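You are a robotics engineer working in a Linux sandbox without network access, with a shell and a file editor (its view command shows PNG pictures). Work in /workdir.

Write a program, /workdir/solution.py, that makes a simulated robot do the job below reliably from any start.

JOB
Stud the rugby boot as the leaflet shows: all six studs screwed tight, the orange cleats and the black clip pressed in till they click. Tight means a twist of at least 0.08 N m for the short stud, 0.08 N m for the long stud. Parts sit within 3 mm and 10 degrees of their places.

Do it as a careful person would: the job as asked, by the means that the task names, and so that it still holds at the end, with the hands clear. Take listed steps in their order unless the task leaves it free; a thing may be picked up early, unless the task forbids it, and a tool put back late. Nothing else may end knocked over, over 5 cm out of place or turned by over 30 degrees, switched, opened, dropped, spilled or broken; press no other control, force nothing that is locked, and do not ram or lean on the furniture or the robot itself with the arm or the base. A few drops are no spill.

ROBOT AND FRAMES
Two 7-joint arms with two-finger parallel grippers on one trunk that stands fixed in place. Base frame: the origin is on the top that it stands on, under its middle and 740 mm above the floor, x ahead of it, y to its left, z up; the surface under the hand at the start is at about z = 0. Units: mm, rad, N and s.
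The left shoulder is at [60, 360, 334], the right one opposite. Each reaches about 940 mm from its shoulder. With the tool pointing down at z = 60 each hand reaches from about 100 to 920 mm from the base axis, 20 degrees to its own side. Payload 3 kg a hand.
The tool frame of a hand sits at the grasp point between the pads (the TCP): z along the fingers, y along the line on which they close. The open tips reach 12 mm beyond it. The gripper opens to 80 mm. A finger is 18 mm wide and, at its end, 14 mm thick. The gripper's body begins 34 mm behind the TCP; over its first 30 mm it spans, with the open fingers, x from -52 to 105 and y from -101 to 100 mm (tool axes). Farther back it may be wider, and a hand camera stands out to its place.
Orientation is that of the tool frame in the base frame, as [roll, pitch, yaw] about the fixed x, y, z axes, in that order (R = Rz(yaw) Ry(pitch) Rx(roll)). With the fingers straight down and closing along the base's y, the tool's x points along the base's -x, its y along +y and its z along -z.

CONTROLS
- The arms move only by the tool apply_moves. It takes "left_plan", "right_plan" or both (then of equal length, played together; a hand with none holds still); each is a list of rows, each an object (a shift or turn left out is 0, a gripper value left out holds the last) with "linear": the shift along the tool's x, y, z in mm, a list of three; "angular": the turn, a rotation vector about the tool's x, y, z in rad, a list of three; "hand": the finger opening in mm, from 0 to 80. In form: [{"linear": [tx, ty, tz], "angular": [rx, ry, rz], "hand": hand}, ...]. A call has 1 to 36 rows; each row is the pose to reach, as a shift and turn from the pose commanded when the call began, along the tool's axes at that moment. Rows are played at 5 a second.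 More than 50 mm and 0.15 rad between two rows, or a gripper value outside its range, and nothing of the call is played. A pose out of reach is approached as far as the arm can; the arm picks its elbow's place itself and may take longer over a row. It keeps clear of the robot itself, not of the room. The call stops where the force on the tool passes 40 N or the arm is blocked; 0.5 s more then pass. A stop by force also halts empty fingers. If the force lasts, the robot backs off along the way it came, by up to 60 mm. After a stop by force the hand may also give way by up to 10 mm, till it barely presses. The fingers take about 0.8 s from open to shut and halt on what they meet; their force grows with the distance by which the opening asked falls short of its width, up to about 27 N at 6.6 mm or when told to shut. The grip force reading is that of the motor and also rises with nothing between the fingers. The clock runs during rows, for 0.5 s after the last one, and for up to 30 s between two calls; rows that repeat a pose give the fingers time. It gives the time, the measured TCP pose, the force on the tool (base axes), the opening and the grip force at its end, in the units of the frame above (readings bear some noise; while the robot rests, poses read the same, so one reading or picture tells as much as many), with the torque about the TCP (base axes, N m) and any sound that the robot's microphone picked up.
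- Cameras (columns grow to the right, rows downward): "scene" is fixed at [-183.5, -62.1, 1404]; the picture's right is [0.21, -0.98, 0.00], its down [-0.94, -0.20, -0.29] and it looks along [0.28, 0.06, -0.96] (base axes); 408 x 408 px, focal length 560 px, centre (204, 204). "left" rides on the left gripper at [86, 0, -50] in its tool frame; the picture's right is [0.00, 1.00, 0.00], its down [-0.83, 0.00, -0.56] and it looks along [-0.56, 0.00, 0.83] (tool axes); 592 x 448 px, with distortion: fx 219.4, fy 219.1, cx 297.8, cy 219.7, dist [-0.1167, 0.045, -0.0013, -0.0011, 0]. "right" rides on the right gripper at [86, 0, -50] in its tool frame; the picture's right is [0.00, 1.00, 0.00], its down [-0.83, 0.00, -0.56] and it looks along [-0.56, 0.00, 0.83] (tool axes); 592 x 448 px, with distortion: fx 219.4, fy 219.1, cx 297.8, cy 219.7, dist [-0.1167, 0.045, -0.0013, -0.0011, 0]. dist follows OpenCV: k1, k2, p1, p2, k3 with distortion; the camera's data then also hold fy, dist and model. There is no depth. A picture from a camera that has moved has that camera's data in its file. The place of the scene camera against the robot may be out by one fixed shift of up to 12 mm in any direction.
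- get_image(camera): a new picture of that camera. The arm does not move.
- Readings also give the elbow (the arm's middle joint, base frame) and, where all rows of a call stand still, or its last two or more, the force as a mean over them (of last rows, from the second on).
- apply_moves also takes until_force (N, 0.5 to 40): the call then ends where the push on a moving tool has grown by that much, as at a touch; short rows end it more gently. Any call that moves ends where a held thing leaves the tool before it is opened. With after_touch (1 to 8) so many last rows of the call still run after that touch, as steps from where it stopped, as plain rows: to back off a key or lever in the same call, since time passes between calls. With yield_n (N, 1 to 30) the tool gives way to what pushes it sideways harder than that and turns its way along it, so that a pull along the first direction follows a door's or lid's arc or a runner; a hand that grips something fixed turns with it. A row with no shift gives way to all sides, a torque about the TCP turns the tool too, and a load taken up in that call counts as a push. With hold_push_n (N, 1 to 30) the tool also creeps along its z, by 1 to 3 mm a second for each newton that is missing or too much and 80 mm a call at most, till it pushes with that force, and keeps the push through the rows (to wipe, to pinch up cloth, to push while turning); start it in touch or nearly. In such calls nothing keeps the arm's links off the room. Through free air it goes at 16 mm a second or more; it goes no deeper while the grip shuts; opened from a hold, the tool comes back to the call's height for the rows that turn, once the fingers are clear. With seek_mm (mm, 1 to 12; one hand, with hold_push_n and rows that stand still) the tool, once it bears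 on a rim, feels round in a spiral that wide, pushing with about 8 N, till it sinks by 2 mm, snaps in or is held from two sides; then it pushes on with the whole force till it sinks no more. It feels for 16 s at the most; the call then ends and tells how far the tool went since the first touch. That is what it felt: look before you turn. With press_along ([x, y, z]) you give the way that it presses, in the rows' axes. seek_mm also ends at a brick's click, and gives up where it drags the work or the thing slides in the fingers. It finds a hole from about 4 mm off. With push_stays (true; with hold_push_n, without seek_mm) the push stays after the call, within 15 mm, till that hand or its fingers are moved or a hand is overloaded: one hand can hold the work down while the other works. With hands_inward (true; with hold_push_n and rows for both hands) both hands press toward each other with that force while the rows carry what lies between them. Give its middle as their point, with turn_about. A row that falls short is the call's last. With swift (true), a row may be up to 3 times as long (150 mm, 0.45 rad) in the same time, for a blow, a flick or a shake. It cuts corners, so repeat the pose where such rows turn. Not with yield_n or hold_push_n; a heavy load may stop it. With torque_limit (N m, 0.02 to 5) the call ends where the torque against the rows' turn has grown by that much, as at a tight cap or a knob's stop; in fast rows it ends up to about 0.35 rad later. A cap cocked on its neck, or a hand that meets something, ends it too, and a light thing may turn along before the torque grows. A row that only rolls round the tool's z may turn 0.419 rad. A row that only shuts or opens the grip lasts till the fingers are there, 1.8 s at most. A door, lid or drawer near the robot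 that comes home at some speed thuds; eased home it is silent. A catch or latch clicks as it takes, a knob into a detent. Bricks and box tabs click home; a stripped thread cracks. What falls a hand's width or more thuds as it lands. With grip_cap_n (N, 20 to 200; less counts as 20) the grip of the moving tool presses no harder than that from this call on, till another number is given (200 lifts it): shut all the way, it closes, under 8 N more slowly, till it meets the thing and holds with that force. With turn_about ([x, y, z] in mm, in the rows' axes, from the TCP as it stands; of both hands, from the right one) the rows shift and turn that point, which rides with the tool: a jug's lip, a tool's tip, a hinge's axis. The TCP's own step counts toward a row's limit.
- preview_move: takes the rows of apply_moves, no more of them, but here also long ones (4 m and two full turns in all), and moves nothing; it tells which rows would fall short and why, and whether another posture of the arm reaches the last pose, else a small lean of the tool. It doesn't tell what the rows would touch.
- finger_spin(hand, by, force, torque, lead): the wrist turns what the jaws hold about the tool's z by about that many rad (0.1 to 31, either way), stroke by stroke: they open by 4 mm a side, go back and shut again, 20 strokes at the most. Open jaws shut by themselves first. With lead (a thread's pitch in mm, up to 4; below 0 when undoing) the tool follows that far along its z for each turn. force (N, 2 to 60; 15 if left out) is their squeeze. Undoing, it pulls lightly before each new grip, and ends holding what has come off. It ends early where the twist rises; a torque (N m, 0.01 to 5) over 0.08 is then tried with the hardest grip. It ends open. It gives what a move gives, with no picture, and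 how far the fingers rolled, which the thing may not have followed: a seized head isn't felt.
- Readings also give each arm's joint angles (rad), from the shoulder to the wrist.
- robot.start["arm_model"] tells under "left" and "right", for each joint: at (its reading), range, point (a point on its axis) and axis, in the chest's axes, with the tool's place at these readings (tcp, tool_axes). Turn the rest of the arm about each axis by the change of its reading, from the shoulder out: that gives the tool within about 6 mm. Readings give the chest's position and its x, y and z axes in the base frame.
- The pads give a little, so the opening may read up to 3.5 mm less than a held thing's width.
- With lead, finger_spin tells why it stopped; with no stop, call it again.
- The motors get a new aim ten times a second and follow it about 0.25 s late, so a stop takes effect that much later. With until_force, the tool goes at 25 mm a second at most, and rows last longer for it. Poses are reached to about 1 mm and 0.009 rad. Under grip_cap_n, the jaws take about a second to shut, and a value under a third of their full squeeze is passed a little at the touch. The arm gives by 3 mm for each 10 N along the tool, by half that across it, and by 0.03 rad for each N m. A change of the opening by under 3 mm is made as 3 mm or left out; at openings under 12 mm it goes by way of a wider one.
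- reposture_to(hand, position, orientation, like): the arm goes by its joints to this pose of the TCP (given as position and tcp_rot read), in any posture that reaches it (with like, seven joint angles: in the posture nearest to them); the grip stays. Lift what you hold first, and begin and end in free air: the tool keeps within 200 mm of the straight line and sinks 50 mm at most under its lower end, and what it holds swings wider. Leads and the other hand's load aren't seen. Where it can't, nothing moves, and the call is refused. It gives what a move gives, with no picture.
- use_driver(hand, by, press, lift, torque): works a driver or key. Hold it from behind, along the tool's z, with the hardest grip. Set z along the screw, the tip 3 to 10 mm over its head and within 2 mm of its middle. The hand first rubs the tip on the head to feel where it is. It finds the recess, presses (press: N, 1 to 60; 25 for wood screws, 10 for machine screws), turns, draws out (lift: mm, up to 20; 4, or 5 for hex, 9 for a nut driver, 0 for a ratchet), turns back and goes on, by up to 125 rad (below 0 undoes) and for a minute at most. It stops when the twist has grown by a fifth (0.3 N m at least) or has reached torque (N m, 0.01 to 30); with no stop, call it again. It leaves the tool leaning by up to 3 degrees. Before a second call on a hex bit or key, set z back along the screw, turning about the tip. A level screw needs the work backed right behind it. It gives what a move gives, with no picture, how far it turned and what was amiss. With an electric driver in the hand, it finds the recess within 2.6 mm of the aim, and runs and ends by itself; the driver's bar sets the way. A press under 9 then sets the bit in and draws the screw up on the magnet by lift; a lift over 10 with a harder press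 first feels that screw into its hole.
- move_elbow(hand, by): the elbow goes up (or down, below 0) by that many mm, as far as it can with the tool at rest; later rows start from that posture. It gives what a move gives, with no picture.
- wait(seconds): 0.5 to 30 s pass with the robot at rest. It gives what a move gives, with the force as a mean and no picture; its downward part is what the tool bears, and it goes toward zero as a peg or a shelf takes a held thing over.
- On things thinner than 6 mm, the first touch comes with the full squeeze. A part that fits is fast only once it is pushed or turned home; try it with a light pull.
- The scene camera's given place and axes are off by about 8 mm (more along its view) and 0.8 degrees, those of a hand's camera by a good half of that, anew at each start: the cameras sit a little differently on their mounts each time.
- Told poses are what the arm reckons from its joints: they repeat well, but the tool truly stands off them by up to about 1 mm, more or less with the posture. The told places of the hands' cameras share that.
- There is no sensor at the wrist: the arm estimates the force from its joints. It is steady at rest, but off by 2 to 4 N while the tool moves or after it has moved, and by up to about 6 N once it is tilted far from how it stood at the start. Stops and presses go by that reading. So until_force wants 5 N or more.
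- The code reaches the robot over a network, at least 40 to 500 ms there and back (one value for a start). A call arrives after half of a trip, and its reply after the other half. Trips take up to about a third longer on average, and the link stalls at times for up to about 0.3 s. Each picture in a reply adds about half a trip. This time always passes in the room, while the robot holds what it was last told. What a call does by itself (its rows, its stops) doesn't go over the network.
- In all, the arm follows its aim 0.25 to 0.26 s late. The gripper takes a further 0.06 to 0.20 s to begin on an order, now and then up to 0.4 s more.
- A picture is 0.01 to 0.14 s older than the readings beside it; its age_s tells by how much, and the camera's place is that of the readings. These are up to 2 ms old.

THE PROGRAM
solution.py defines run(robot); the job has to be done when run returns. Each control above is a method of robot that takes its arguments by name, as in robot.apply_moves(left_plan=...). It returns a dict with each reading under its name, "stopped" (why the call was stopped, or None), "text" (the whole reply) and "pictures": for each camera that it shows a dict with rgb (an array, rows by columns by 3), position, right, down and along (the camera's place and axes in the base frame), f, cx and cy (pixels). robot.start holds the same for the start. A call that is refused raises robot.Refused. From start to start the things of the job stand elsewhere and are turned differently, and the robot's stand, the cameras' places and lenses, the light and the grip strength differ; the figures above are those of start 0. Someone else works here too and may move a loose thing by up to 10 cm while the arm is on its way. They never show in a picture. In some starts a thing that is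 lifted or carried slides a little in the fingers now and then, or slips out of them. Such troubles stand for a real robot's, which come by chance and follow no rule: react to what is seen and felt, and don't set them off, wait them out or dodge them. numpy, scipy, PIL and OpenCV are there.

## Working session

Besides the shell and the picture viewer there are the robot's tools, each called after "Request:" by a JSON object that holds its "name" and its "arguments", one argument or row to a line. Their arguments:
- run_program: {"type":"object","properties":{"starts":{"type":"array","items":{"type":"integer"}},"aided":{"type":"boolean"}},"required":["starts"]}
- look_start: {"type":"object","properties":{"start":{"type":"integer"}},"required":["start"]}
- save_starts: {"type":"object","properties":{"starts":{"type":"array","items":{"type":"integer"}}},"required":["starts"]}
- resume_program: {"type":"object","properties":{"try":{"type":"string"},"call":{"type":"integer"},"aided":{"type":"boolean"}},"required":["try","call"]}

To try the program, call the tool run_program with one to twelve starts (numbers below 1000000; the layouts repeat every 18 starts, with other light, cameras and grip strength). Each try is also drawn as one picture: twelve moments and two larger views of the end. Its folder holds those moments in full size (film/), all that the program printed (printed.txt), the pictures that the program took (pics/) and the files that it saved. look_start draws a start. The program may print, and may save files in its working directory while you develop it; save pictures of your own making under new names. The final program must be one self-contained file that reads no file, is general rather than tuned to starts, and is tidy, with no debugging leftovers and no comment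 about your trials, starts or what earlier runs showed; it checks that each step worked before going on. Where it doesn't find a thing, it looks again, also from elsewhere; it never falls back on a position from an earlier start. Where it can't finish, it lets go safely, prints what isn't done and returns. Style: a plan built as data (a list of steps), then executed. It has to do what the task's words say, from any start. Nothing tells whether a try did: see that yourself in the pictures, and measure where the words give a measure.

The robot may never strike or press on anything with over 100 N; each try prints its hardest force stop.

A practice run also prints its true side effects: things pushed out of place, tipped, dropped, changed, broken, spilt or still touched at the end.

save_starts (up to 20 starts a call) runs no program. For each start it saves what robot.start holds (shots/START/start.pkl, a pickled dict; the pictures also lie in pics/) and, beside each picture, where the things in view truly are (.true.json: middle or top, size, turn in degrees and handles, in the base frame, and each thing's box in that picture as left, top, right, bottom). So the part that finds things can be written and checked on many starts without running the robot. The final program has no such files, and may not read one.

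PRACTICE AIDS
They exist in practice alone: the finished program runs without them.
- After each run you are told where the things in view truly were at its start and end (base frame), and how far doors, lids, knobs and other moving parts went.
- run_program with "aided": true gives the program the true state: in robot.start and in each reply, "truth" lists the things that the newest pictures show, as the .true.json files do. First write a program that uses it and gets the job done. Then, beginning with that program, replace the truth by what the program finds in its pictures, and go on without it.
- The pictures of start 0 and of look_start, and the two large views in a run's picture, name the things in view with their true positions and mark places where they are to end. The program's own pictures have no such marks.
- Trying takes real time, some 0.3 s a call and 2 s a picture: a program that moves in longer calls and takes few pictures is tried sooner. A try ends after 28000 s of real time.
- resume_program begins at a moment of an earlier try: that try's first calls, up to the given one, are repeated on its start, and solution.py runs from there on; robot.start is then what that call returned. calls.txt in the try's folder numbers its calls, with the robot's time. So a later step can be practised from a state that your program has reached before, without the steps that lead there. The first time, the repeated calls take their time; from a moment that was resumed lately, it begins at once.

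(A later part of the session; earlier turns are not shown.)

Request:
{"name": "run_program", "arguments": {
  "starts": [22,38,27],
  "aided": true
}}

```text
start 22: the program ran to its end; ended at 1308 s after 754 calls; force stops 6, the hardest at 47 N; side effects: none; picture: runs/021_start22/film.png
truly, at the start (base frame, mm): long stud middle [269.0, 46.0, 8.0], turned 121.0 degrees; long stud middle [245.0, -13.0, 8.0], turned 58.0 degrees; short stud middle [278.0, 239.0, 8.0], turned -116.0 degrees; short stud middle [474.0, 89.0, 8.0], turned -94.0 degrees; short stud middle [440.0, 12.0, 8.0], turned -123.0 degrees; short stud middle [387.0, 306.0, 8.0], turned -27.0 degrees; grip cleat middle [476.0, -217.0, 6.0], turned -136.0 degrees; grip cleat middle [266.0, -201.0, 6.0], turned 52.0 degrees; grip cleat middle [449.0, -39.0, 6.0], turned -142.0 degrees; grip cleat middle [174.0, -70.0, 6.0], turned 149.0 degrees; shank clip middle [237.0, -86.0, 8.0], turned 30.0 degrees; parts bin middle [601.0, 395.0, 63.0], turned -87.0 degrees; cleat holder middle [366.0, -290.0, 8.0], turned -90.0 degrees; rugby boot middle [356.0, -50.0, 79.0], turned -90.0 degrees; leaflet middle [619.0, -25.0, 133.0], turned -91.0 degrees; clipboard middle [601.0, -495.0, 9.0], turned -176.0 degrees
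truly, at the end (base frame, mm): long stud middle [242.0, -149.0, 111.0], turned -37.0 degrees; long stud middle [265.0, -116.0, 98.0], turned -42.0 degrees; short stud middle [367.0, -185.0, 69.0], turned -40.0 degrees; short stud middle [474.0, 89.0, 8.0], turned -94.0 degrees; short stud middle [440.0, 12.0, 8.0], turned -123.0 degrees; short stud middle [350.0, -438.0, 8.0], turned 99.0 degrees; grip cleat middle [476.0, -217.0, 6.0], turned -136.0 degrees; grip cleat middle [259.0, -204.0, 6.0], turned 38.0 degrees; grip cleat middle [449.0, -39.0, 6.0], turned -142.0 degrees; grip cleat middle [174.0, -70.0, 6.0], turned 149.0 degrees; shank clip middle [237.0, -86.0, 8.0], turned 30.0 degrees; parts bin middle [601.0, 395.0, 63.0], turned -87.0 degrees; clipboard middle [601.0, -495.0, 9.0], turned -176.0 degrees; cleat holder middle [366.0, -290.0, 8.0], turned -90.0 degrees; rugby boot middle [308.0, -198.0, 37.0], turned -40.0 degrees; stud holder middle [366.0, 185.0, 8.0], turned -90.0 degrees
screw in long stud 2: the right hand stopped 2 mm short (stopped in row 1 (right hand): the force on the tool passed its limit at 40 N (the readings are from after the stop); the commanded pose is now the measured one)
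screw in short stud 2: the right hand stopped 6 mm short on its way (None)
screw in short stud 2: the place for the short stud does not show
screw in short stud 2: the left hand stopped 126 mm short on its way (stopped in row 9 (left hand): the force on the tool passed its limit at 42 N (the readings are from after the stop); the commanded pose is now the measured one)
screw in short stud 2: the left hand stopped 119 mm short on its way (stopped in row 3 (left hand): the force on the tool passed its limit at 47 N (the readings are from after the stop); the commanded pose is now the measured one)
screw in short stud 2: the left hand stopped 118 mm short on its way (stopped in row 3 (left hand): the force on the tool passed its limit at 42 N (the readings are from after the stop); the commanded pose is now the measured one)
screw in short stud 2: the left hand stopped 115 mm short on its way (stopped in row 3 (left hand): the force on the tool passed its limit at 43 N (the readings are from after the stop); the commanded pose is now the measured one)
take the hands clear: the left hand stopped 99 mm short on its way (stopped in row 2 (left hand): the force on the tool passed its limit at 46 N (the readings are from after the stop); the commanded pose is now the measured one)
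take the hands clear: the left hand stopped 42 mm short on its way (None)
Not done: screw in short stud 2; screw in short stud 3; screw in short stud 4; press in cleat 1; press in cleat 2; press in cleat 3; press in cleat 4; press in clip 1
65@72 65@72 305@508 507@882 602@1138 747@1297 754@1308

start 38: the program ran to its end; ended at 2841 s after 1792 calls; force stops 0; side effects: none; picture: runs/021_start38/film.png
truly, at the start (base frame, mm): long stud middle [237.0, 224.0, 8.0], turned -15.0 degrees; long stud middle [443.0, -47.0, 8.0], turned 145.0 degrees; short stud middle [330.0, 101.0, 8.0], turned 135.0 degrees; short stud middle [264.0, 8.0, 8.0], turned -19.0 degrees; short stud middle [498.0, 129.0, 8.0], turned -99.0 degrees; short stud middle [457.0, 132.0, 8.0], turned 140.0 degrees; grip cleat middle [475.0, -94.0, 6.0], turned -83.0 degrees; grip cleat middle [284.0, -55.0, 6.0], turned 40.0 degrees; grip cleat middle [190.0, -147.0, 6.0], turned 159.0 degrees; grip cleat middle [240.0, 68.0, 6.0], turned -98.0 degrees; shank clip middle [464.0, 55.0, 8.0], turned -173.0 degrees; leaflet middle [623.0, -50.0, 133.0], turned -90.0 degrees; rugby boot middle [356.0, -50.0, 79.0], turned -90.0 degrees; parts bin middle [601.0, 395.0, 63.0], turned -87.0 degrees; stud holder middle [366.0, 185.0, 8.0], turned -90.0 degrees; cleat holder middle [366.0, -290.0, 8.0], turned -90.0 degrees
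truly, at the end (base frame, mm): long stud middle [379.0, 42.0, 129.0], turned -98.0 degrees; long stud middle [338.0, 50.0, 128.0], turned 66.0 degrees; short stud middle [475.0, -150.0, 11.0], turned 135.0 degrees; short stud middle [478.0, -225.0, 11.0], turned -179.0 degrees; short stud middle [226.0, -249.0, 11.0], turned 180.0 degrees; short stud middle [365.0, -84.0, 132.0], turned -100.0 degrees; grip cleat middle [475.0, -94.0, 6.0], turned -83.0 degrees; grip cleat middle [284.0, -55.0, 6.0], turned 40.0 degrees; grip cleat middle [190.0, -147.0, 6.0], turned 159.0 degrees; grip cleat middle [240.0, 68.0, 6.0], turned -98.0 degrees; shank clip middle [464.0, 55.0, 8.0], turned -173.0 degrees; parts bin middle [601.0, 395.0, 63.0], turned -87.0 degrees; clipboard middle [601.0, -495.0, 9.0], turned -176.0 degrees; cleat holder middle [366.0, -290.0, 8.0], turned -90.0 degrees; stud holder middle [366.0, 185.0, 8.0], turned -90.0 degrees
screw in long stud 2: the long stud does not enter its place
screw in long stud 2: the long stud does not enter its place
screw in short stud 1: the short stud did not come tight
screw in short stud 1: the place for the short stud does not show
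screw in short stud 1: the place for the short stud does not show
screw in short stud 1: the place for the short stud does not show
screw in short stud 1: the place for the short stud does not show
screw in short stud 1: the place for the short stud does not show
Not done: screw in short stud 1; screw in short stud 2; screw in short stud 3; screw in short stud 4; press in cleat 1; press in cleat 2; press in cleat 3; press in cleat 4; press in clip 1
66@82 66@82 200@437 1108@1735 1780@2813 1792@2841

start 27: the program ran to its end; ended at 1854 s after 1772 calls; force stops 0; side effects: none; picture: runs/021_start27/film.png
truly, at the start (base frame, mm): long stud middle [391.0, 340.0, 8.0], turned 118.0 degrees; long stud middle [223.0, 323.0, 8.0], turned 102.0 degrees; short stud middle [389.0, 7.0, 8.0], turned 5.0 degrees; short stud middle [183.0, 51.0, 8.0], turned 171.0 degrees; short stud middle [455.0, 259.0, 8.0], turned 33.0 degrees; short stud middle [222.0, 151.0, 8.0], turned 153.0 degrees; grip cleat middle [390.0, -50.0, 6.0], turned -164.0 degrees; grip cleat middle [441.0, -116.0, 6.0], turned 41.0 degrees; grip cleat middle [119.0, -217.0, 6.0], turned 96.0 degrees; grip cleat middle [194.0, -91.0, 6.0], turned -102.0 degrees; shank clip middle [179.0, -14.0, 8.0], turned -16.0 degrees; leaflet middle [573.0, 0.0, 133.0], turned -90.0 degrees; parts bin middle [551.0, 445.0, 63.0], turned -87.0 degrees; rugby boot middle [306.0, 0.0, 79.0], turned -90.0 degrees; stud holder middle [316.0, 235.0, 8.0], turned -90.0 degrees
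truly, at the end (base frame, mm): long stud middle [391.0, 340.0, 8.0], turned 118.0 degrees; long stud middle [173.0, 126.0, 8.0], turned 110.0 degrees; short stud middle [389.0, 7.0, 8.0], turned 5.0 degrees; short stud middle [183.0, 51.0, 8.0], turned 171.0 degrees; short stud middle [455.0, 259.0, 8.0], turned 33.0 degrees; short stud middle [222.0, 151.0, 8.0], turned 153.0 degrees; grip cleat middle [390.0, -50.0, 6.0], turned -164.0 degrees; grip cleat middle [441.0, -116.0, 6.0], turned 41.0 degrees; grip cleat middle [119.0, -217.0, 6.0], turned 96.0 degrees; grip cleat middle [194.0, -91.0, 6.0], turned -102.0 degrees; shank clip middle [179.0, -14.0, 8.0], turned -16.0 degrees; parts bin middle [551.0, 445.0, 63.0], turned -87.0 degrees; clipboard middle [551.0, -445.0, 9.0], turned -176.0 degrees; cleat holder middle [316.0, -240.0, 8.0], turned -90.0 degrees; stud holder middle [316.0, 235.0, 8.0], turned -90.0 degrees
screw in long stud 1: no long stud could be taken
screw in long stud 1: no long stud could be taken
screw in long stud 1: no long stud could be taken
screw in long stud 1: no long stud could be taken
screw in long stud 1: no long stud could be taken
screw in long stud 1: no long stud could be taken
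Not done: screw in long stud 1; screw in long stud 2; screw in short stud 1; screw in short stud 2; screw in short stud 3; screw in short stud 4; press in cleat 1; press in cleat 2; press in cleat 3; press in cleat 4; press in clip 1
66@76 66@76 1768@1846 1772@1854
```

```bash
cd /workdir/runs; cat > /workdir/dev/lg.sh <<'E'
#!/bin/bash
# lg.sh run from to : compact log
awk -v a=$2 -v b=$3 '{ if ($1!="##") n=$1; if (n>=a && n<=b) print }' /workdir/runs/$1/log.txt | sed -E 's/ \[[-0-9. ]*\] (\[|$)/ \1/; s/\[ +/[/g; s/ +/ /g; s/ apply / /; s/^([0-9]+) [a-z_>]*>([a-z_]+>[a-z_]+>[a-z_]+) /\1 \2 /; s/ right / R /; s/ left / L /' | cut -c1-${4:-200}
E
chmod +x /workdir/dev/lg.sh; /workdir/dev/lg.sh 021_start22 66 200 170
```

```text
67 inspect>go>reach L p=[232.6 -43.3 198.6] gap=79.9 F=[2.4 1.2 -1.6] t=106.5 
68 inspect>go>reach L p=[203.9 20.9 66.5] gap=79.9 F=[-1.4 -0.2 1. ] t=108.0 
69 inspect>look>line L p=[204. 20.8 66.9] gap=79.9 F=[-1.1 -0.1 0.6] t=108.8 
## match 1 long stud lying [269.9 47.6] y-148 f0 s1.97 l0.55 true lying d[0.9 1.6] dy1
71 go>grip>line L p=[204. 20.8 66.9] gap=39.9 F=[-0.9 0. 0.7] t=112.1 
73 relocate>go>reach L p=[251.7 59.7 76.6] gap=39.9 F=[-1.7 1. 0.1] t=118.1 
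74 relocate>go>reach L p=[255.3 56.8 52.1] gap=39.9 F=[-0.6 -0.8 -0.3] t=118.9 
75 confirm>look>line L p=[255.7 57.1 52.1] gap=39.9 F=[-0.7 -0.1 -0.1] t=120.7 
## match 1 long stud lying [275.1 49.2] y-158 f0 s-1.71 l-1.76 true lying d[30.1 62.2] dy54
77 go>grip>line L p=[255.7 57.1 52. ] gap=79.9 F=[-1.3 0. 0. ] t=122.6 
79 inspect>go>reach L p=[205.6 23.4 74.4] gap=79.9 F=[2.2 1.6 0.7] t=128.7 
80 inspect>go>reach L p=[203. 20.5 66. ] gap=79.9 F=[1. 1.5 0.5] t=129.5 
81 inspect>look>line L p=[202.9 20.5 66.2] gap=79.9 F=[0.9 1.6 0.4] t=130.3 
## match 1 long stud upright [275.9 56.4] y91 f0 s-0.70 l0.15 true lying d[30.9 69.4] dy-57
84 inspect>go>reach L p=[178.8 -39.5 66.3] gap=79.9 F=[1. 0.7 0. ] t=133.6 
85 inspect>look>line L p=[179.2 -39.2 66.4] gap=79.9 F=[1.4 0.4 0. ] t=134.4 
## match 1 long stud lying [246.1 -12.5] y148 f0 s1.98 l0.58 true lying d[1.1 0.5] dy-0
87 go>grip>line L p=[179.1 -39.3 66.3] gap=30.4 F=[1.4 0.6 -0.2] t=137.5 
89 relocate>go>reach L p=[236.6 -7.6 55.7] gap=30.4 F=[-1.6 -0.3 0.5] t=140.0 
90 confirm>look>line L p=[236.5 -7.6 55.8] gap=30.4 F=[-1.9 -0.1 0.3] t=141.7 
## match 1 long stud lying [246.5 -13.3] y148 f0 s1.86 l1.86 true lying d[1.5 -0.3] dy-0
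92 relocate>pick>line L p=[237.1 -8.7 35.5] gap=30.4 F=[-0.8 1. 0. ] t=142.9 
93 pick>settle>line L p=[237.1 -8.1 15.7] gap=30.4 F=[-1.2 -0.8 -0.5] t=144.4 
94 pick>settle>line L p=[238.6 -8.6 16.9] gap=30.4 F=[-1.4 1. -1.3] t=145.2 
95 pick>grip>line L p=[238.6 -8.6 16.9] gap=16.5 F=[-1.6 1.1 -1.4] t=146.5 
96 relocate>pick>line L p=[238.3 -8.1 56.7] gap=16.5 F=[-1.2 -0.7 -2.3] t=147.9 
98 relocate>go>reach L p=[216.9 3.8 58.7] gap=16.5 F=[1.2 1.1 0.6] t=149.2 
99 relocate>set_down>line L p=[216.3 3.3 32.8] gap=16.5 F=[-1.2 -1.4 -0.6] t=149.9 
100 relocate>set_down>line L p=[216.5 3.8 18.6] gap=16.5 F=[-0.8 1.1 -0.2] t=151.3 
101 set_down>grip>line L p=[216.8 3.3 18.7] gap=29.4 F=[0.2 0. 1. ] t=152.5 
102 relocate>set_down>line L p=[216.5 3.9 58.3] gap=29.4 F=[0.7 1.3 -1.1] t=153.7 
103 go>grip>line L p=[216.5 3.9 58.5] gap=79.5 F=[0.3 0.6 -0.6] t=155.4 
105 inspect>go>reach L p=[145.6 -32.1 87.4] gap=79.5 F=[0.1 2.4 -0.1] t=157.6 
106 inspect>look>line L p=[145.8 -32.2 87.4] gap=79.5 F=[0. 2.3 -0.1] t=158.3 
## match 1 long stud lying [225. 1.9] y160 f0 s2.04 l0.65 true lying d[1. 0.9] dy0
108 go>grip>line L p=[145.8 -32.2 87.4] gap=12.5 F=[-0.1 2.7 0.1] t=161.3 
110 fetch>go>reach L p=[199.8 4.1 70.9] gap=12.5 F=[-0.5 0.6 -0.3] t=166.2 
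111 fetch>go>reach L p=[205.6 9.2 54.1] gap=12.5 F=[-1.1 1.7 0.8] t=167.3 
112 confirm>look>line L p=[205.6 9.2 54.2] gap=12.5 F=[-1.3 1.6 0.5] t=168.1 
## match 1 long stud lying [225.8 1.9] y162 f0 s2.39 l2.36 true lying d[1.8 0.9] dy2
114 fetch>pick>line L p=[206.2 8.6 33.7] gap=12.5 F=[0.1 0.2 -0.6] t=169.4 
115 pick>settle>line L p=[206.7 8.7 14.6] gap=12.5 F=[-0.3 2.2 -0.7] t=170.8 
116 pick>settle>line L p=[206.1 8.4 14.6] gap=12.5 F=[-0.2 2.4 1.1] t=171.6 
117 fetch>pick>line L p=[211.6 6.8 14.1] gap=12.5 F=[-0.7 2.8 0.8] t=172.7 
118 pick>grip>line L p=[211.6 6.9 14.1] gap=3.3 F=[-0.9 3. 1. ] t=173.9 
119 fetch>pick>line L p=[211.9 6.8 53.8] gap=3.3 F=[-0.1 0.9 -1.1] t=175.3 
120 hand_over>grip>line R p=[430.4 -474.1 340.1] gap=25.7 F=[0.7 -0.5 -0.6] t=176.7 
122 hand_over>travel>reach L p=[330.6 1.6 300. ] gap=3.3 F=[-1.1 0. 0.8] t=179.9 
123 hand_over>settle>line L p=[330.6 1.6 300. ] gap=3.3 F=[-1.4 -0.3 0.2] t=180.7 
124 hand_over>settle>line L p=[329.7 -0.3 299.7] gap=3.3 F=[0.6 0.4 -1.4] t=181.5 
125 hand_over>settle>line L p=[329.7 -0.2 299.5] gap=3.3 F=[0.9 0.5 -1.2] t=182.3 
126 hand_over>settle>line L p=[329.6 -0.2 300.5] gap=3.3 F=[0.4 1.6 -1.3] t=183.1 
128 hand_over>travel>reach R p=[345. -71.8 347.9] gap=25.7 F=[-0.3 0.7 -0.1] t=187.8 
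129 hand_over>travel>reach R p=[330.1 -56. 347.4] gap=25.7 F=[-1. 1. -0.5] t=188.6 
130 fetch>hand_over>line R p=[329.5 -34.3 326.2] gap=25.7 F=[-0.9 -0.4 -0.8] t=189.3 
131 hand_over>settle>line R p=[329.4 -20.4 312.4] gap=25.7 F=[-1.5 0.7 0.7] t=190.7 
132 hand_over>grip>line R p=[329.5 -20.6 312.3] gap=14.5 F=[-1.4 0.4 1. ] t=191.7 
133 hand_over>grip>line L p=[329.5 -0.1 300.5] gap=19.1 F=[1. 1.2 -1.3] t=192.7 
134 fetch>hand_over>line R p=[329. -62.7 354.8] gap=14.5 F=[-0.3 0.5 -0.3] t=194.1 
136 hand_over>retire>reach L p=[432.6 473.4 339.8] gap=19.1 F=[0.7 0.9 0.5] t=198.1 
137 repos insert>fetch>hand_over>retire L p=[431.2 474.8 339.9] gap=19.1 F=[1.2 1. -2.6] t=204.2 
139 look_at_place>travel>reach R p=[377.6 93. 189.3] gap=14.5 F=[-0.8 0. -1.3] t=207.5 
140 look_at_place>look>line R p=[377.5 92.8 189.5] gap=14.5 F=[-0.9 0.3 -1.7] t=208.3 
## boot [356.47 -48.94 123.08 0.05 0. -0.21] 4 long st [377.0, 93.0, 184.0] y-90.0 t0 [170.0, 197.0] | rugby b [356.0, -50.0, 79.0] y-90.0 t0 [31.0, 127.0]
142 insert>settle>line R p=[377.5 47.6 142.7] gap=14.5 F=[-0.9 0.6 -1.4] t=209.9 
143 insert>settle>line R p=[377.5 47.9 142.8] gap=14.5 F=[-0.9 0.3 -1.9] t=210.7 
144 insert>settle>line R p=[377.5 47.8 142.7] gap=14.5 F=[-1.2 0.3 -1.2] t=211.6 
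145 insert>settle>line R p=[377.5 47.8 142.7] gap=14.5 F=[-1.3 0.1 -1.4] t=212.4 
146 catch_thread>look>line R p=[377.5 47.8 142.7] gap=14.5 F=[-1.1 0. -1.1] t=213.2 
148 catch_thread>feel_down>line R p=[377.7 48. 141.6] gap=14.5 F=[-0.7 0.1 -1.2] t=214.3 
149 catch_thread>feel_down>line R p=[377.4 47.9 140.4] gap=14.5 F=[-0.7 -0.1 -1.2] t=215.3 
150 catch_thread>feel_down>line R p=[377.3 47.4 139.6] gap=14.5 F=[-0.8 0.6 -1.6] t=216.3 
151 catch_thread>feel_down>line R p=[377.5 47.9 138.2] gap=14.5 F=[0.5 1. -2.8] t=217.3 
152 catch_thread>feel_down>line R p=[377.6 47.9 138.2] gap=14.5 F=[0.7 -0.1 -1.8] t=218.4 
153 catch_thread>feel_down>line R p=[377.8 47.9 138.1] gap=14.5 F=[0.6 -1. 0.7] t=219.4 
154 insert>catch_thread>line R p=[378.2 47.2 138. ] gap=14.5 F=[3.1 -1.7 2.4] t=221.7 
155 catch_thread>look>line R p=[378.1 47.2 138. ] gap=14.5 F=[3. -1.3 2.4] t=222.5 
157 insert>catch_thread>line R p=[377.4 46.9 140.6] gap=14.5 F=[0.4 -0.3 -6.3] t=223.8 
158 catch_thread>look>line R p=[377.6 47. 140.9] gap=14.5 F=[0.1 -0.8 -6.2] t=224.6 
## rise 2.0
160 insert>catch_thread>line R p=[377.2 47.7 140.7] gap=14.5 F=[-1.7 0.4 -5.5] t=227.2 
161 insert>settle>line R p=[377.2 47.3 141.3] gap=14.5 F=[-0.9 3. -4.8] t=228.0 
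162 insert>settle>line R p=[377.5 46.9 142.8] gap=14.5 F=[-0.9 5.5 -4.1] t=228.8 
163 insert>settle>line R p=[377.7 43.4 142.5] gap=14.5 F=[-0.4 0.4 -1.9] t=229.6 
164 insert>settle>line R p=[378. 46.4 142.1] gap=14.5 F=[-1.7 -0.6 -1.2] t=230.3 
165 catch_thread>look>line R p=[378.1 46.2 141.9] gap=14.5 F=[-1.8 -0.7 -0.9] t=231.1 
167 catch_thread>feel_down>line R p=[377.9 46.3 140.9] gap=14.5 F=[-1.3 -1.1 -0.9] t=232.2 
168 catch_thread>feel_down>line R p=[377.9 46.3 140.9] gap=14.5 F=[-1.4 -1.1 -1. ] t=233.2 
169 catch_thread>feel_down>line R p=[377.9 46.6 139.9] gap=14.5 F=[0.5 1.1 -1.9] t=234.2 
170 catch_thread>feel_down>line R p=[377.2 47. 138. ] gap=14.5 F=[-0.7 4.5 -1.8] t=235.2 
171 catch_thread>feel_down>line R p=[377.4 46.9 137.9] gap=14.5 F=[-1.2 4.3 -1.1] t=236.2 
172 catch_thread>feel_down>line R p=[377.5 46.9 137.9] gap=14.5 F=[-1.1 1.1 1.9] t=237.1 
173 insert>catch_thread>line R p=[377.7 46.9 137.7] gap=14.5 F=[-0.5 -0.1 2.1] t=239.5 
174 catch_thread>look>line R p=[377.7 46.9 137.7] gap=14.5 F=[-0.6 0. 2.1] t=240.3 
176 insert>catch_thread>line R p=[377.3 46.4 140.3] gap=14.5 F=[-0.3 -1.3 -6.5] t=241.6 
177 catch_thread>look>line R p=[377.4 46.7 140.6] gap=14.5 F=[-0.2 -1.6 -6.5] t=242.4 
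## rise 2.5
179 insert>catch_thread>line R p=[377.9 46.4 142.6] gap=14.5 F=[-1.4 1.7 -1.5] t=245.0 
180 insert>settle>line R p=[377.3 49.3 141.6] gap=14.5 F=[-2. 0.9 -0.5] t=245.8 
181 insert>settle>line R p=[377.2 49.5 142.5] gap=14.5 F=[-2.2 0.8 -2.5] t=246.5 
182 insert>settle>line R p=[377.1 49.3 142.2] gap=14.5 F=[-1.4 0.9 -1. ] t=247.3 
183 insert>settle>line R p=[377.2 49.5 142.2] gap=14.5 F=[-0.9 1.3 -0.5] t=248.1 
184 catch_thread>look>line R p=[377.2 49.4 142.1] gap=14.5 F=[-0.9 1.3 -0.5] t=248.9 
186 catch_thread>feel_down>line R p=[377.4 49.4 141.2] gap=14.5 F=[-0.3 1.6 -1.3] t=250.0 
187 catch_thread>feel_down>line R p=[377.7 49.1 140.7] gap=14.5 F=[0. 0.2 -0.6] t=251.0 
188 catch_thread>feel_down>line R p=[377.6 49.2 139.7] gap=14.5 F=[-0.6 -0.3 -1.2] t=252.0 
189 catch_thread>feel_down>line R p=[377.7 48.9 138.5] gap=14.5 F=[-0.8 -1. -1.3] t=253.0 
190 catch_thread>feel_down>line R p=[377.7 49. 138.6] gap=14.5 F=[-0.7 -1.1 -1.2] t=253.9 
191 catch_thread>feel_down>line R p=[377.8 49. 138.1] gap=14.5 F=[-1.3 -1.1 1. ] t=255.1 
192 catch_thread>feel_down>line R p=[377.8 49. 138. ] gap=14.5 F=[-1.4 -1.2 2. ] t=256.0 
193 insert>catch_thread>line R p=[378.5 48.5 137.8] gap=14.5 F=[0.2 -0.6 1.3] t=258.4 
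194 catch_thread>look>line R p=[378.5 48.5 137.8] gap=14.5 F=[0.1 -0.8 1.5] t=259.2 
196 insert>catch_thread>line R p=[377.4 48.5 139.2] gap=14.5 F=[-0.9 -1.7 -6.3] t=260.5 
197 catch_thread>look>line R p=[377.6 48.7 139.5] gap=14.5 F=[-0.9 -1.8 -6.4] t=261.3 
## rise 1.0
199 insert>catch_thread>line R p=[378.2 49.4 142.1] gap=14.5 F=[0.1 -0.3 -1.9] t=263.9 
```

```bash
cd /workdir/runs; for r in 021_start22 021_start38 021_start27; do stat -c '%y %n' $r/state_*.state $r/log.txt | cut -c12-19,36-; done; /workdir/dev/lg.sh 021_start22 200 305 190 | grep -v -E 'feel_down|settle>line' | cut -c1-230; cat 021_start22/printed.txt | head -5; ls 021_start22 | grep -v pkl
```

```text
05:41:25 021_start22/state_0000.state
05:43:57 021_start22/state_0065.state
05:55:33 021_start22/state_0305.state
06:05:13 021_start22/state_0507.state
06:11:28 021_start22/state_0602.state
06:15:58 021_start22/state_0747.state
06:16:09 021_start22/log.txt
05:41:25 021_start38/state_0000.state
05:44:08 021_start38/state_0066.state
05:52:23 021_start38/state_0200.state
06:27:22 021_start38/state_1108.state
06:52:23 021_start38/state_1780.state
06:52:57 021_start38/log.txt
05:41:25 021_start27/state_0000.state
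05:44:02 021_start27/state_0066.state
06:31:39 021_start27/state_1768.state
06:31:49 021_start27/log.txt
201 look_at_place>travel>reach R p=[378. 92.7 188.7] gap=14.5 F=[-0.8 -0.3 -1. ] t=265.1 
202 look_at_place>look>line R p=[377.7 92.6 188.9] gap=14.5 F=[-0.5 0.1 -1. ] t=265.9 
## boot [356.88 -46.36 123.17 0.15 0.01 -0.27] 4 long st [378.0, 92.0, 183.0] y-90.0 t1 [170.0, 196.0] | rugby b [356.0, -47.0, 79.0] y-90.0 t0 [31.0, 127.0]
208 catch_thread>look>line R p=[376.6 50.2 142.1] gap=14.5 F=[-1. 0.6 -1.5] t=270.4 
216 insert>catch_thread>line R p=[376.9 49.9 138.1] gap=14.5 F=[-0.6 0.3 1.9] t=278.9 
217 catch_thread>look>line R p=[377. 49.9 138. ] gap=14.5 F=[-0.6 0.3 1.9] t=279.6 
219 insert>catch_thread>line R p=[375.9 49. 140.6] gap=14.5 F=[-0.7 -0.9 -6.4] t=281.0 
220 catch_thread>look>line R p=[376.1 49.3 140.9] gap=14.5 F=[-0.7 -1.3 -6.5] t=281.9 
## rise 2.0
222 insert>catch_thread>line R p=[376.3 49.7 141.2] gap=14.5 F=[0.4 0. -6.2] t=284.5 
224 catch_thread>look>line R p=[378.8 49.9 142.2] gap=14.5 F=[0.6 -0.5 -1.7] t=286.1 
232 insert>catch_thread>line R p=[379.2 49.3 138.1] gap=14.5 F=[-1.3 -0.1 2.9] t=294.5 
233 catch_thread>look>line R p=[379.2 49.3 138.1] gap=14.5 F=[-1.6 -0.1 3. ] t=295.3 
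235 insert>catch_thread>line R p=[378.7 48.6 141. ] gap=14.5 F=[-0.3 -0.4 -6.1] t=296.6 
236 catch_thread>look>line R p=[378.8 48.7 141.1] gap=14.5 F=[-0.4 -0.4 -6.1] t=297.4 
## rise 2.0
238 insert>catch_thread>line R p=[378.9 49.5 143.1] gap=14.5 F=[0.4 0.2 -0.6] t=299.9 
243 catch_thread>look>line R p=[378.3 47.3 142.3] gap=14.5 F=[-1.7 0.5 -0.7] t=303.9 
251 insert>catch_thread>line R p=[378.1 47.7 138.4] gap=14.5 F=[-1. 1.3 -1.3] t=312.3 
252 catch_thread>look>line R p=[378.3 47.7 138.4] gap=14.5 F=[-0.8 1.1 -1.5] t=313.1 
254 insert>catch_thread>line R p=[377.9 47. 141.1] gap=14.5 F=[-1.1 0.2 -6.1] t=314.4 
255 catch_thread>look>line R p=[378. 47.1 141.4] gap=14.5 F=[-1.2 -1. -6.3] t=315.1 
## rise 2.5
257 insert>catch_thread>line R p=[378.2 47.3 142.7] gap=14.5 F=[-1.3 0.4 -2.2] t=317.7 
259 look_at_place>travel>reach R p=[378.2 95.1 189.2] gap=14.5 F=[-0.7 0. -2.3] t=318.9 
260 look_at_place>look>line R p=[378.4 94.9 189.2] gap=14.5 F=[-0.8 0. -2.1] t=319.7 
## boot [356.72 -47.54 123.09 0.08 -0.01 -2.27] 4 long st [378.0, 95.0, 183.0] y-91.0 t1 [170.0, 197.0] | rugby b [356.0, -48.0, 79.0] y-91.0 t0 [31.0, 126.0]
266 catch_thread>look>line R p=[379.6 51.5 142.6] gap=14.5 F=[-1.7 1.6 -1.9] t=324.2 
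273 insert>catch_thread>line R p=[380.4 51.1 138.8] gap=14.5 F=[-0.1 0.8 0.5] t=331.6 
274 catch_thread>look>line R p=[380.5 51.2 138.8] gap=14.5 F=[-0.2 0.5 -0.3] t=332.4 
276 insert>catch_thread>line R p=[380.1 51.2 143.3] gap=14.5 F=[-0.1 -0.8 -1.4] t=333.7 
277 catch_thread>look>line R p=[380.2 51.2 143.2] gap=14.5 F=[-0.1 -0.9 -1.5] t=334.5 
## rise 0.5
279 insert>catch_thread>line R p=[379.9 51.7 142.2] gap=14.5 F=[-1.5 0.1 -1.3] t=337.1 
284 catch_thread>look>line R p=[377.8 46.9 142.2] gap=14.5 F=[0.6 -1.7 -0.4] t=341.1 
290 insert>catch_thread>line R p=[378.7 47.6 140. ] gap=14.5 F=[-1.1 -0.5 2.7] t=347.5 
291 catch_thread>look>line R p=[378.7 47.6 140. ] gap=14.5 F=[-0.9 -0.4 2.6] t=348.3 
293 insert>catch_thread>line R p=[377.8 47.4 142.5] gap=14.5 F=[-0.7 -0.4 -6.5] t=349.6 
294 catch_thread>look>line R p=[378. 47.5 142.8] gap=14.5 F=[-0.6 -0.6 -6.3] t=350.4 
## rise 3.0
296 insert>catch_thread>line R p=[378.4 48.1 140.5] gap=14.5 F=[0.7 -0.5 -3.2] t=351.8 
297 finge carry_out>carry_out>screw_in R p=[378.7 47.5 138.2] gap=24.8 F=[-0.4 1. -1.9] t=413.9 ['fingers rolled: 17.453', 'strokes: 7']
298 finge carry_out>carry_out>screw_in R p=[379.3 47.5 136.5] gap=24.8 F=[-0.3 -0.3 -0.9] t=475.8 ['fingers rolled: 15.708', 'strokes: 6']
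299 finge carry_out>carry_out>screw_in R p=[380.2 47.4 136.2] gap=24.8 F=[0.3 1.2 -2.2] t=500.4 ['fingers rolled: 2.566', 'strokes: 3', 'stopped: the twist at the wrist rose to the torque as
300 screw_in>leave>line R p=[380.2 47.4 136.2] gap=24.8 F=[0.2 1.2 -2.2] t=501.2 
301 screw_in>leave>line R p=[380.1 47.2 186.7] gap=24.8 F=[-1.2 -0.2 -1.1] t=502.6 
303 look_at_place>travel>reach R p=[380.4 93.7 189.7] gap=24.8 F=[-0.7 -0.8 -1.4] t=506.9 
304 look_at_place>look>line R p=[380.3 93.7 189.9] gap=24.8 F=[-0.3 -0.3 -1.5] t=507.7 
## boot [356.46 -47.57 123.2 0.23 0.04 -2.78] 3 long st [380.0, 47.0, 127.0] y-93.0 t0 [114.0, 141.0] | rugby b [356.0, -49.0, 79.0] y-91.0 t0 [31.0, 126.0]
## END screw in long stud 1 True
## STEP screw in long stud 2
screw in long stud 2: the right hand stopped 2 mm short (stopped in row 1 (right hand): the force on the tool passed its limit at 40 N (the readings are from after the stop); the commanded pose is now the measured one)
screw in short stud 2: the right hand stopped 6 mm short on its way (None)
screw in short stud 2: the place for the short stud does not show
screw in short stud 2: the left hand stopped 126 mm short on its way (stopped in row 9 (left hand): the force on the tool passed its limit at 42 N (the readings are from after the stop); the commanded pose is now the measured one)
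screw in short stud 2: the left hand stopped 119 mm short on its way (stopped in row 3 (left hand): the force on the tool passed its limit at 47 N (the readings are from after the stop); the commanded pose is now the measured one)
calls.txt
film
film.png
log.txt
pics
printed.txt
solution.py
state_0000.state
state_0065.state
state_0305.state
state_0507.state
state_0602.state
state_0747.state
```

```bash
cd /workdir/runs; cat > /workdir/dev/fit.sh <<'E'
#!/bin/bash
/workdir/dev/lg.sh $1 $2 $3 ${4:-200} | grep -E 'catch_thread>line|snap_in|finge|^## (rise|TROUBLE|boot|STEP|match)|feel_down|leave' | awk '/feel_down/{match($0,/p=\[[^]]*\]/); split(substr($0,RSTART+3,RLENGTH-4),p," "); match($0,/F=\[[^]]*\]/); split(substr($0,RSTART+3,RLENGTH-4),f," "); s=s " " p[3] ":" f[3]; next} {if (s) print "   feel" s; s=""; print}' | sed -E 's/insert>catch_thread>line/ct/; s/ t=[0-9.]* *$//; s/carry_out>//g'
E
chmod +x /workdir/dev/fit.sh; /workdir/dev/fit.sh 021_start22 305 610 200
```

```text
## match 1 long stud lying [273.5 140.5] y-127 f0 s1.96 l0.72 true lying d[0.5 1.5] dy-1
## match 1 long stud lying [273.9 140.5] y-123 f0 s2.01 l2.02 true lying d[0.9 1.5] dy3
## TROUBLE the R hand stopped 2 mm short (stopped in row 1 (right hand): the force on the tool passed its limit at 40 N (the readings are from after the stop); the commanded pose is now the measured o
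## match 1 long stud lying [273.5 140.1] y-124 f0 s1.99 l0.63 true lying d[0.5 1.1] dy2
## match 1 long stud lying [274.3 140.5] y-122 f0 s1.98 l1.98 true lying d[1.3 1.5] dy4
## match 1 long stud lying [225.7 151.4] y-125 f0 s2.03 l0.64 true lying d[1.7 0.4] dy-0
## match 1 long stud lying [225.3 152.2] y-124 f0 s1.92 l1.90 true lying d[1.3 1.2] dy1
## boot [357.28 -47.81 122.99 0. 0. -2.11] 4 long st [337.0, 3.0, 184.0] y-91.0 t1 [171.0, 198.0] | long st [380.0, 47.0, 127.0] y-93.0 t0 [114.0, 141.0] | rugby b [356.0, -49.0, 79.0] y-91.0 t0 [31.0
   feel 141.1:-0.5 140.:-1.2 138.8:-0.9 139.:-0.9 137.5:-1.4 137.5:-0.7 137.4:2.3
428 ct L p=[338. 48.7 137. ] gap=14.5 F=[-0.3 -1.7 2.7]
431 ct L p=[337.3 49.6 139.2] gap=14.5 F=[-0.5 0. -4.4]
## rise 2.0
434 ct L p=[338.8 48.2 142.1] gap=14.5 F=[-0.3 1.2 0.8]
   feel 142.:0.4 141.1:-0.5 140.:-0.3 138.8:-0.7 138.8:-0.8 138.1:-1. 138.:1.4 138.:3.8
449 ct L p=[339. 50.5 138.1] gap=14.5 F=[0.5 -3.4 2.3]
452 ct L p=[337.7 50.9 140.4] gap=14.5 F=[-1.8 1.9 -1.8]
## rise -1.0
455 ct L p=[337.8 51. 142.5] gap=14.5 F=[-1. 1.2 -2.2]
   feel 140.8:-0.1 140.8:0. 139.8:-0.1 138.8:0.1 137.9:1.3 137.9:1.1 137.9:3.1
469 ct L p=[337.5 47.2 137.9] gap=14.5 F=[-0.1 -0.6 0.4]
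472 ct L p=[337.6 46.8 142. ] gap=14.5 F=[0.2 0.6 -1.1]
## rise -1.5
475 ct L p=[337.7 47.5 142.1] gap=14.5 F=[0.5 0.6 -0.2]
## boot [356.59 -48. 122.99 0. -0.04 -0.94] 3 long st [337.0, 3.0, 184.0] y-91.0 t0 [171.0, 197.0] | long st [378.0, 47.0, 127.0] y-93.0 t0 [114.0, 141.0] | rugby b [355.0, -49.0, 79.0] y-91.0 t0 [31.
   feel 141.4:-0.7 140.2:-0.6 139.:0.3 137.5:-0.4 137.5:0. 137.4:2.7
492 ct L p=[337.3 48. 137.2] gap=14.5 F=[-1.4 1.2 0.9]
495 ct L p=[336.8 48.4 139.9] gap=14.5 F=[-1.2 1.2 -2.8]
## rise 3.0
498 ct L p=[337.7 48.9 137.9] gap=14.5 F=[-1.5 5.1 -1.7]
499 finge screw_in L p=[336.8 49. 136.3] gap=25.1 F=[0.3 1.3 -2.6] t=784.2 ['fingers rolled: 16.93', 'strokes: 6']
500 finge screw_in L p=[337. 49.5 134.9] gap=25.1 F=[0.8 0.2 -3. ] t=844.1 ['fingers rolled: 15.708', 'strokes: 6']
501 finge screw_in L p=[338.7 49.8 134.7] gap=25.1 F=[0.9 1.6 -0.6] t=876.5 ['fingers rolled: 3.665', 'strokes: 4', 'stopped: the twist at the wrist rose to the torque asked for']
502 screw_in>leave>line L p=[338.7 49.8 134.7] gap=25.1 F=[0.9 1.8 -0.6]
503 screw_in>leave>line L p=[338.5 49.7 185.3] gap=25.1 F=[-0.3 0.8 -3.4]
## boot [351.65 -46.75 122.94 0.19 -0. -9.34] 4 long st [339.0, 51.0, 128.0] y-93.0 t0 [114.0, 141.0] | long st [381.0, 47.0, 128.0] y-97.0 t0 [114.0, 141.0] | rugby b [350.0, -47.0, 79.0] y-95.0 t0 [
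## STEP screw in short stud 1
## match 1 short stud lying [277.5 240.3] y-27 f0 s1.46 l0.28 true lying d[-0.5 1.3] dy-1
## match 1 short stud lying [278.7 240.3] y-30 f0 s1.52 l1.52 true lying d[0.7 1.3] dy-4
## match 1 short stud lying [250. 252.2] y-22 f0 s1.47 l0.43 true lying d[0. 1.2] dy-2
## match 1 short stud lying [250.4 251.8] y-20 f0 s1.20 l1.20 true lying d[0.4 0.8] dy-0
## boot [351.42 -46.67 122.71 0.79 0.19 -9.23] 7 long st [339.0, 51.0, 128.0] y-93.0 t0 [114.0, 141.0] | long st [381.0, 47.0, 128.0] y-97.0 t0 [114.0, 141.0] | short s [376.0, -125.0, 191.0] y-95.0 t
   feel 147.6:-0.3 146.5:-2. 146.6:-1.9 145.5:-0.7 144.7:-1.9 143.3:-3.5 142.9:-2.1 142.8:0.5
587 ct L p=[380.4 -79.6 142.8] gap=14.5 F=[0.5 -2.1 1.1]
590 ct L p=[380.2 -78.1 144.9] gap=14.5 F=[1.8 0.2 -8. ]
## rise 3.0
593 ct L p=[381.1 -79.9 143.7] gap=14.5 F=[2. -3.5 -2.5]
594 finge screw_in L p=[381.2 -79.9 141.3] gap=25.1 F=[2.6 -0.3 -1. ] t=1047.7 ['fingers rolled: 17.104', 'strokes: 6']
595 finge screw_in L p=[383. -78.6 140.2] gap=25.1 F=[1.9 0.1 -0.5] t=1107.4 ['fingers rolled: 16.406', 'strokes: 6']
596 finge screw_in L p=[382.3 -79. 139.3] gap=25.1 F=[1. -0.4 -1.1] t=1131.3 ['fingers rolled: 2.374', 'strokes: 3', 'stopped: the twist at the wrist rose to the torque asked for']
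597 screw_in>leave>line L p=[382.3 -79. 139.3] gap=25.1 F=[1. -0.4 -1.1]
598 screw_in>leave>line L p=[382.6 -78.3 189.8] gap=25.1 F=[1.6 0. -2.7]
## boot [353.63 -47.23 122.65 0.33 0.05 -4.99] 6 long st [337.0, 49.0, 127.0] y-91.0 t0 [114.0, 141.0] | long st [379.0, 47.0, 127.0] y-95.0 t0 [114.0, 141.0] | short s [383.0, -79.0, 132.0] y-94.0 t0
## STEP screw in short stud 2
## match 1 short stud lying [387.2 306.3] y62 f0 s1.45 l0.43 true lying d[0.2 0.3] dy-1
```

```bash
cd /workdir/runs; /workdir/dev/lg.sh 021_start22 305 345 200 | grep -B6 -A4 TROUBLE | cut -c1-200;  /workdir/dev/lg.sh 021_start22 602 720 230 | grep -v -E 'settle>line|grip>line' | head -70
```

```text
605 inspect>go>reach L p=[384.8 237.2 67.7] gap=79.9 F=[1. 1.6 0.7] t=1143.5 
606 inspect>look>line L p=[385. 237.3 68. ] gap=79.9 F=[1.1 1.7 0.6] t=1144.3 
## match 1 short stud lying [387.2 306.3] y62 f0 s1.45 l0.43 true lying d[0.2 0.3] dy-1
610 relocate>go>reach L p=[387.4 308.4 55.9] gap=30.7 F=[-1.6 0.6 -1.6] t=1149.0 
611 confirm>look>line L p=[387.3 308.5 56. ] gap=30.7 F=[-1.5 0.9 -1.5] t=1151.4 
## match 1 short stud lying [387.2 306.7] y63 f0 s1.44 l1.44 true lying d[0.2 0.7] dy0
613 relocate>pick>line L p=[387.1 309. 35.9] gap=30.7 F=[-1.4 -0.5 -0.6] t=1152.7 
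619 relocate>pick>line L p=[388.6 308.7 56. ] gap=16.5 F=[0.2 1.8 -2. ] t=1159.0 
621 relocate>go>reach L p=[375. 277.7 57.3] gap=16.5 F=[-0.7 1.9 -0.5] t=1160.0 
622 relocate>set_down>line L p=[375.3 277.6 30.8] gap=16.5 F=[0.1 2.1 -1.8] t=1160.8 
623 relocate>set_down>line L p=[375.7 277.6 17.4] gap=16.5 F=[-1.8 0.1 0. ] t=1162.2 
625 relocate>set_down>line L p=[375.1 277.6 57. ] gap=29.7 F=[1.6 0.1 -1.9] t=1164.4 
627 use>retire>reach L p=[427.5 474.9 341. ] gap=29.7 F=[0.1 -0.1 -0.4] t=1167.8 
630 inspect>go>reach R p=[496.2 119. 238.5] gap=79.5 F=[-2. -0.7 -2.1] t=1174.1 
631 inspect>go>reach R p=[308.2 336.5 90.4] gap=79.5 F=[-1.9 -1. -0.4] t=1176.8 
## TROUBLE the R hand stopped 6 mm short on its way (None)
633 inspect>go>reach R p=[313.3 337.4 86.6] gap=79.5 F=[-1.3 0. -2.3] t=1178.3 
634 inspect>look>line R p=[313.8 337. 86.9] gap=79.5 F=[-1.1 0.4 -1.7] t=1179.1 
## match 1 short stud lying [375. 275.8] y60 f0 s1.56 l0.58 true lying d[0. 0.8] dy0
638 fetch>go>reach R p=[384. 292.1 54.2] gap=13.5 F=[-1.8 -0.2 -0.9] t=1185.9 
639 confirm>look>line R p=[384.3 292. 54.2] gap=13.5 F=[-1.2 -0.5 -1.3] t=1186.7 
## match 1 short stud lying [375.4 276.6] y57 f0 s1.13 l1.13 true lying d[0.4 1.6] dy-3
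641 fetch>pick>line R p=[385.4 292.5 34.5] gap=13.5 F=[-1.4 0.4 -1. ] t=1188.0 
644 fetch>pick>line R p=[382.8 287.4 14.6] gap=13.5 F=[-0.8 0.1 -0.6] t=1191.4 
646 fetch>pick>line R p=[382.6 286.7 53.8] gap=3.3 F=[-1.4 0.1 -1.3] t=1193.7 
649 hand_over>travel>reach R p=[329. -0.9 298.4] gap=3.3 F=[-1. 0.7 -0.7] t=1199.2 
655 hand_over>travel>reach L p=[345. 71.1 346. ] gap=25.7 F=[1.1 -0.7 -2. ] t=1207.1 
656 hand_over>travel>reach L p=[329.9 54.5 346.9] gap=25.7 F=[1.3 -0.9 -0.6] t=1207.9 
657 fetch>hand_over>line L p=[330.9 33.5 325.5] gap=25.7 F=[0.8 0.6 0.1] t=1208.7 
663 fetch>hand_over>line L p=[330.5 62.2 354.2] gap=14.5 F=[0.9 0.2 -0.6] t=1215.0 
665 hand_over>retire>reach R p=[430.3 -474.9 341.3] gap=19.1 F=[-1.9 0.1 -2.2] t=1218.3 
666 repos insert>fetch>hand_over>retire R p=[430.1 -474.3 339.7] gap=19.1 F=[-2. -0.6 -2.2] t=1224.7 
668 look_at_place>travel>reach L p=[319.9 -120.1 194.9] gap=14.5 F=[1.8 -0.4 -0.1] t=1228.0 
669 look_at_place>look>line L p=[319.8 -119.9 195.2] gap=14.5 F=[1.5 -0.3 -0.2] t=1228.7 
## boot [353.73 -46.97 122.73 0.38 -0.38 -5.13] 6 long st [337.0, 49.0, 127.0] y-91.0 t0 [114.0, 141.0] | long st [379.0, 47.0, 127.0] y-95.0 t0 [114.0, 141.0] | short s [383.0, -79.0, 132.0] y-94.0 t0 [121.0, 143.0] | short s [32
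675 catch_thread>look>line L p=[323.5 -74.5 149. ] gap=14.5 F=[2.6 0.2 -2.6] t=1233.4 
677 catch_thread>feel_down>line L p=[323.5 -74.4 148. ] gap=14.5 F=[2.5 -0.2 -2. ] t=1234.5 
678 catch_thread>feel_down>line L p=[323.5 -74.6 146.8] gap=14.5 F=[3. -0.5 -1.1] t=1235.5 
679 catch_thread>feel_down>line L p=[323.5 -74.6 146.9] gap=14.5 F=[3.2 -0.5 -1.5] t=1236.5 
680 catch_thread>feel_down>line L p=[323.5 -74.5 145.6] gap=14.5 F=[1.9 0.2 -0.6] t=1237.5 
681 catch_thread>feel_down>line L p=[323.5 -74.6 144.6] gap=14.5 F=[1.8 0.2 -0.3] t=1238.5 
682 catch_thread>feel_down>line L p=[323.5 -74.7 144.3] gap=14.5 F=[1.8 0.7 0.4] t=1239.4 
683 catch_thread>feel_down>line L p=[323.5 -74.7 144.2] gap=14.5 F=[1.7 0.9 1.4] t=1240.4 
684 insert>catch_thread>line L p=[322.9 -75.8 143.7] gap=14.5 F=[-2.5 1.3 2.3] t=1242.8 
685 catch_thread>look>line L p=[322.9 -75.8 143.7] gap=14.5 F=[-2.4 1.2 2.8] t=1243.6 
687 insert>catch_thread>line L p=[323.3 -74.1 145.8] gap=14.5 F=[0.1 2.1 -8.8] t=1244.9 
688 catch_thread>look>line L p=[323.4 -74.6 146.2] gap=14.5 F=[-0.1 2.2 -8.6] t=1245.7 
## rise 2.5
690 insert>catch_thread>line L p=[323.7 -74.8 149.1] gap=14.5 F=[-0.7 -0.1 -2.4] t=1248.3 
693 catch_thread>look>line L p=[323.6 -73.4 148.7] gap=14.5 F=[-0.2 -0.7 -2.1] t=1250.6 
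695 catch_thread>feel_down>line L p=[323.8 -73.3 147.7] gap=14.5 F=[-1.3 -1.4 -2. ] t=1251.7 
696 catch_thread>feel_down>line L p=[323.7 -73.4 146.4] gap=14.5 F=[-0.3 -0.7 -2.3] t=1252.7 
697 catch_thread>feel_down>line L p=[323.7 -73.4 146.5] gap=14.5 F=[-0.5 -0.7 -2.1] t=1253.7 
698 catch_thread>feel_down>line L p=[323.6 -73.4 145.4] gap=14.5 F=[1.2 -0.5 -1.4] t=1254.9 
699 catch_thread>feel_down>line L p=[323.6 -73.5 144.4] gap=14.5 F=[0.6 -0.9 -1.2] t=1255.9 
700 catch_thread>feel_down>line L p=[323.6 -73.5 144.3] gap=14.5 F=[0. -0.2 1. ] t=1256.8 
701 insert>catch_thread>line L p=[323.2 -73.9 144.3] gap=14.5 F=[1.1 1.2 3.2] t=1259.2 
702 catch_thread>look>line L p=[323.2 -74. 144.3] gap=14.5 F=[1. 1.5 3.1] t=1260.0 
704 insert>catch_thread>line L p=[323.7 -73.1 149.2] gap=14.5 F=[1.3 1.4 -3.1] t=1261.3 
705 catch_thread>look>line L p=[323.7 -73.1 149. ] gap=14.5 F=[1.2 1.2 -3.1] t=1262.1 
## rise 0.5
707 insert>catch_thread>line L p=[323.6 -73.1 148.3] gap=14.5 F=[-0.5 -0.7 -1.4] t=1264.7 
712 catch_thread>look>line L p=[323.4 -76. 148.5] gap=14.5 F=[-1.2 1.4 -1. ] t=1268.6 
714 catch_thread>feel_down>line L p=[323.2 -76.1 147.5] gap=14.5 F=[-0.7 0.9 -1.2] t=1269.7 
715 catch_thread>feel_down>line L p=[323.2 -76.1 147.6] gap=14.5 F=[-0.9 0.9 -1.1] t=1270.7 
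716 catch_thread>feel_down>line L p=[323.2 -76.1 146.4] gap=14.5 F=[-0.2 0.5 -1.3] t=1271.7 
717 catch_thread>feel_down>line L p=[323.5 -76.1 145.3] gap=14.5 F=[0.3 1.5 0. ] t=1272.9 
718 catch_thread>feel_down>line L p=[323.1 -76.6 144. ] gap=14.5 F=[-0.8 -1.2 -1.4] t=1273.9 
719 catch_thread>feel_down>line L p=[323.2 -76.6 144.1] gap=14.5 F=[-1.2 -1.3 -1.6] t=1274.9 
720 catch_thread>feel_down>line L p=[322.8 -76.7 143.7] gap=14.5 F=[-1.5 -0.2 1.1] t=1275.8 
```

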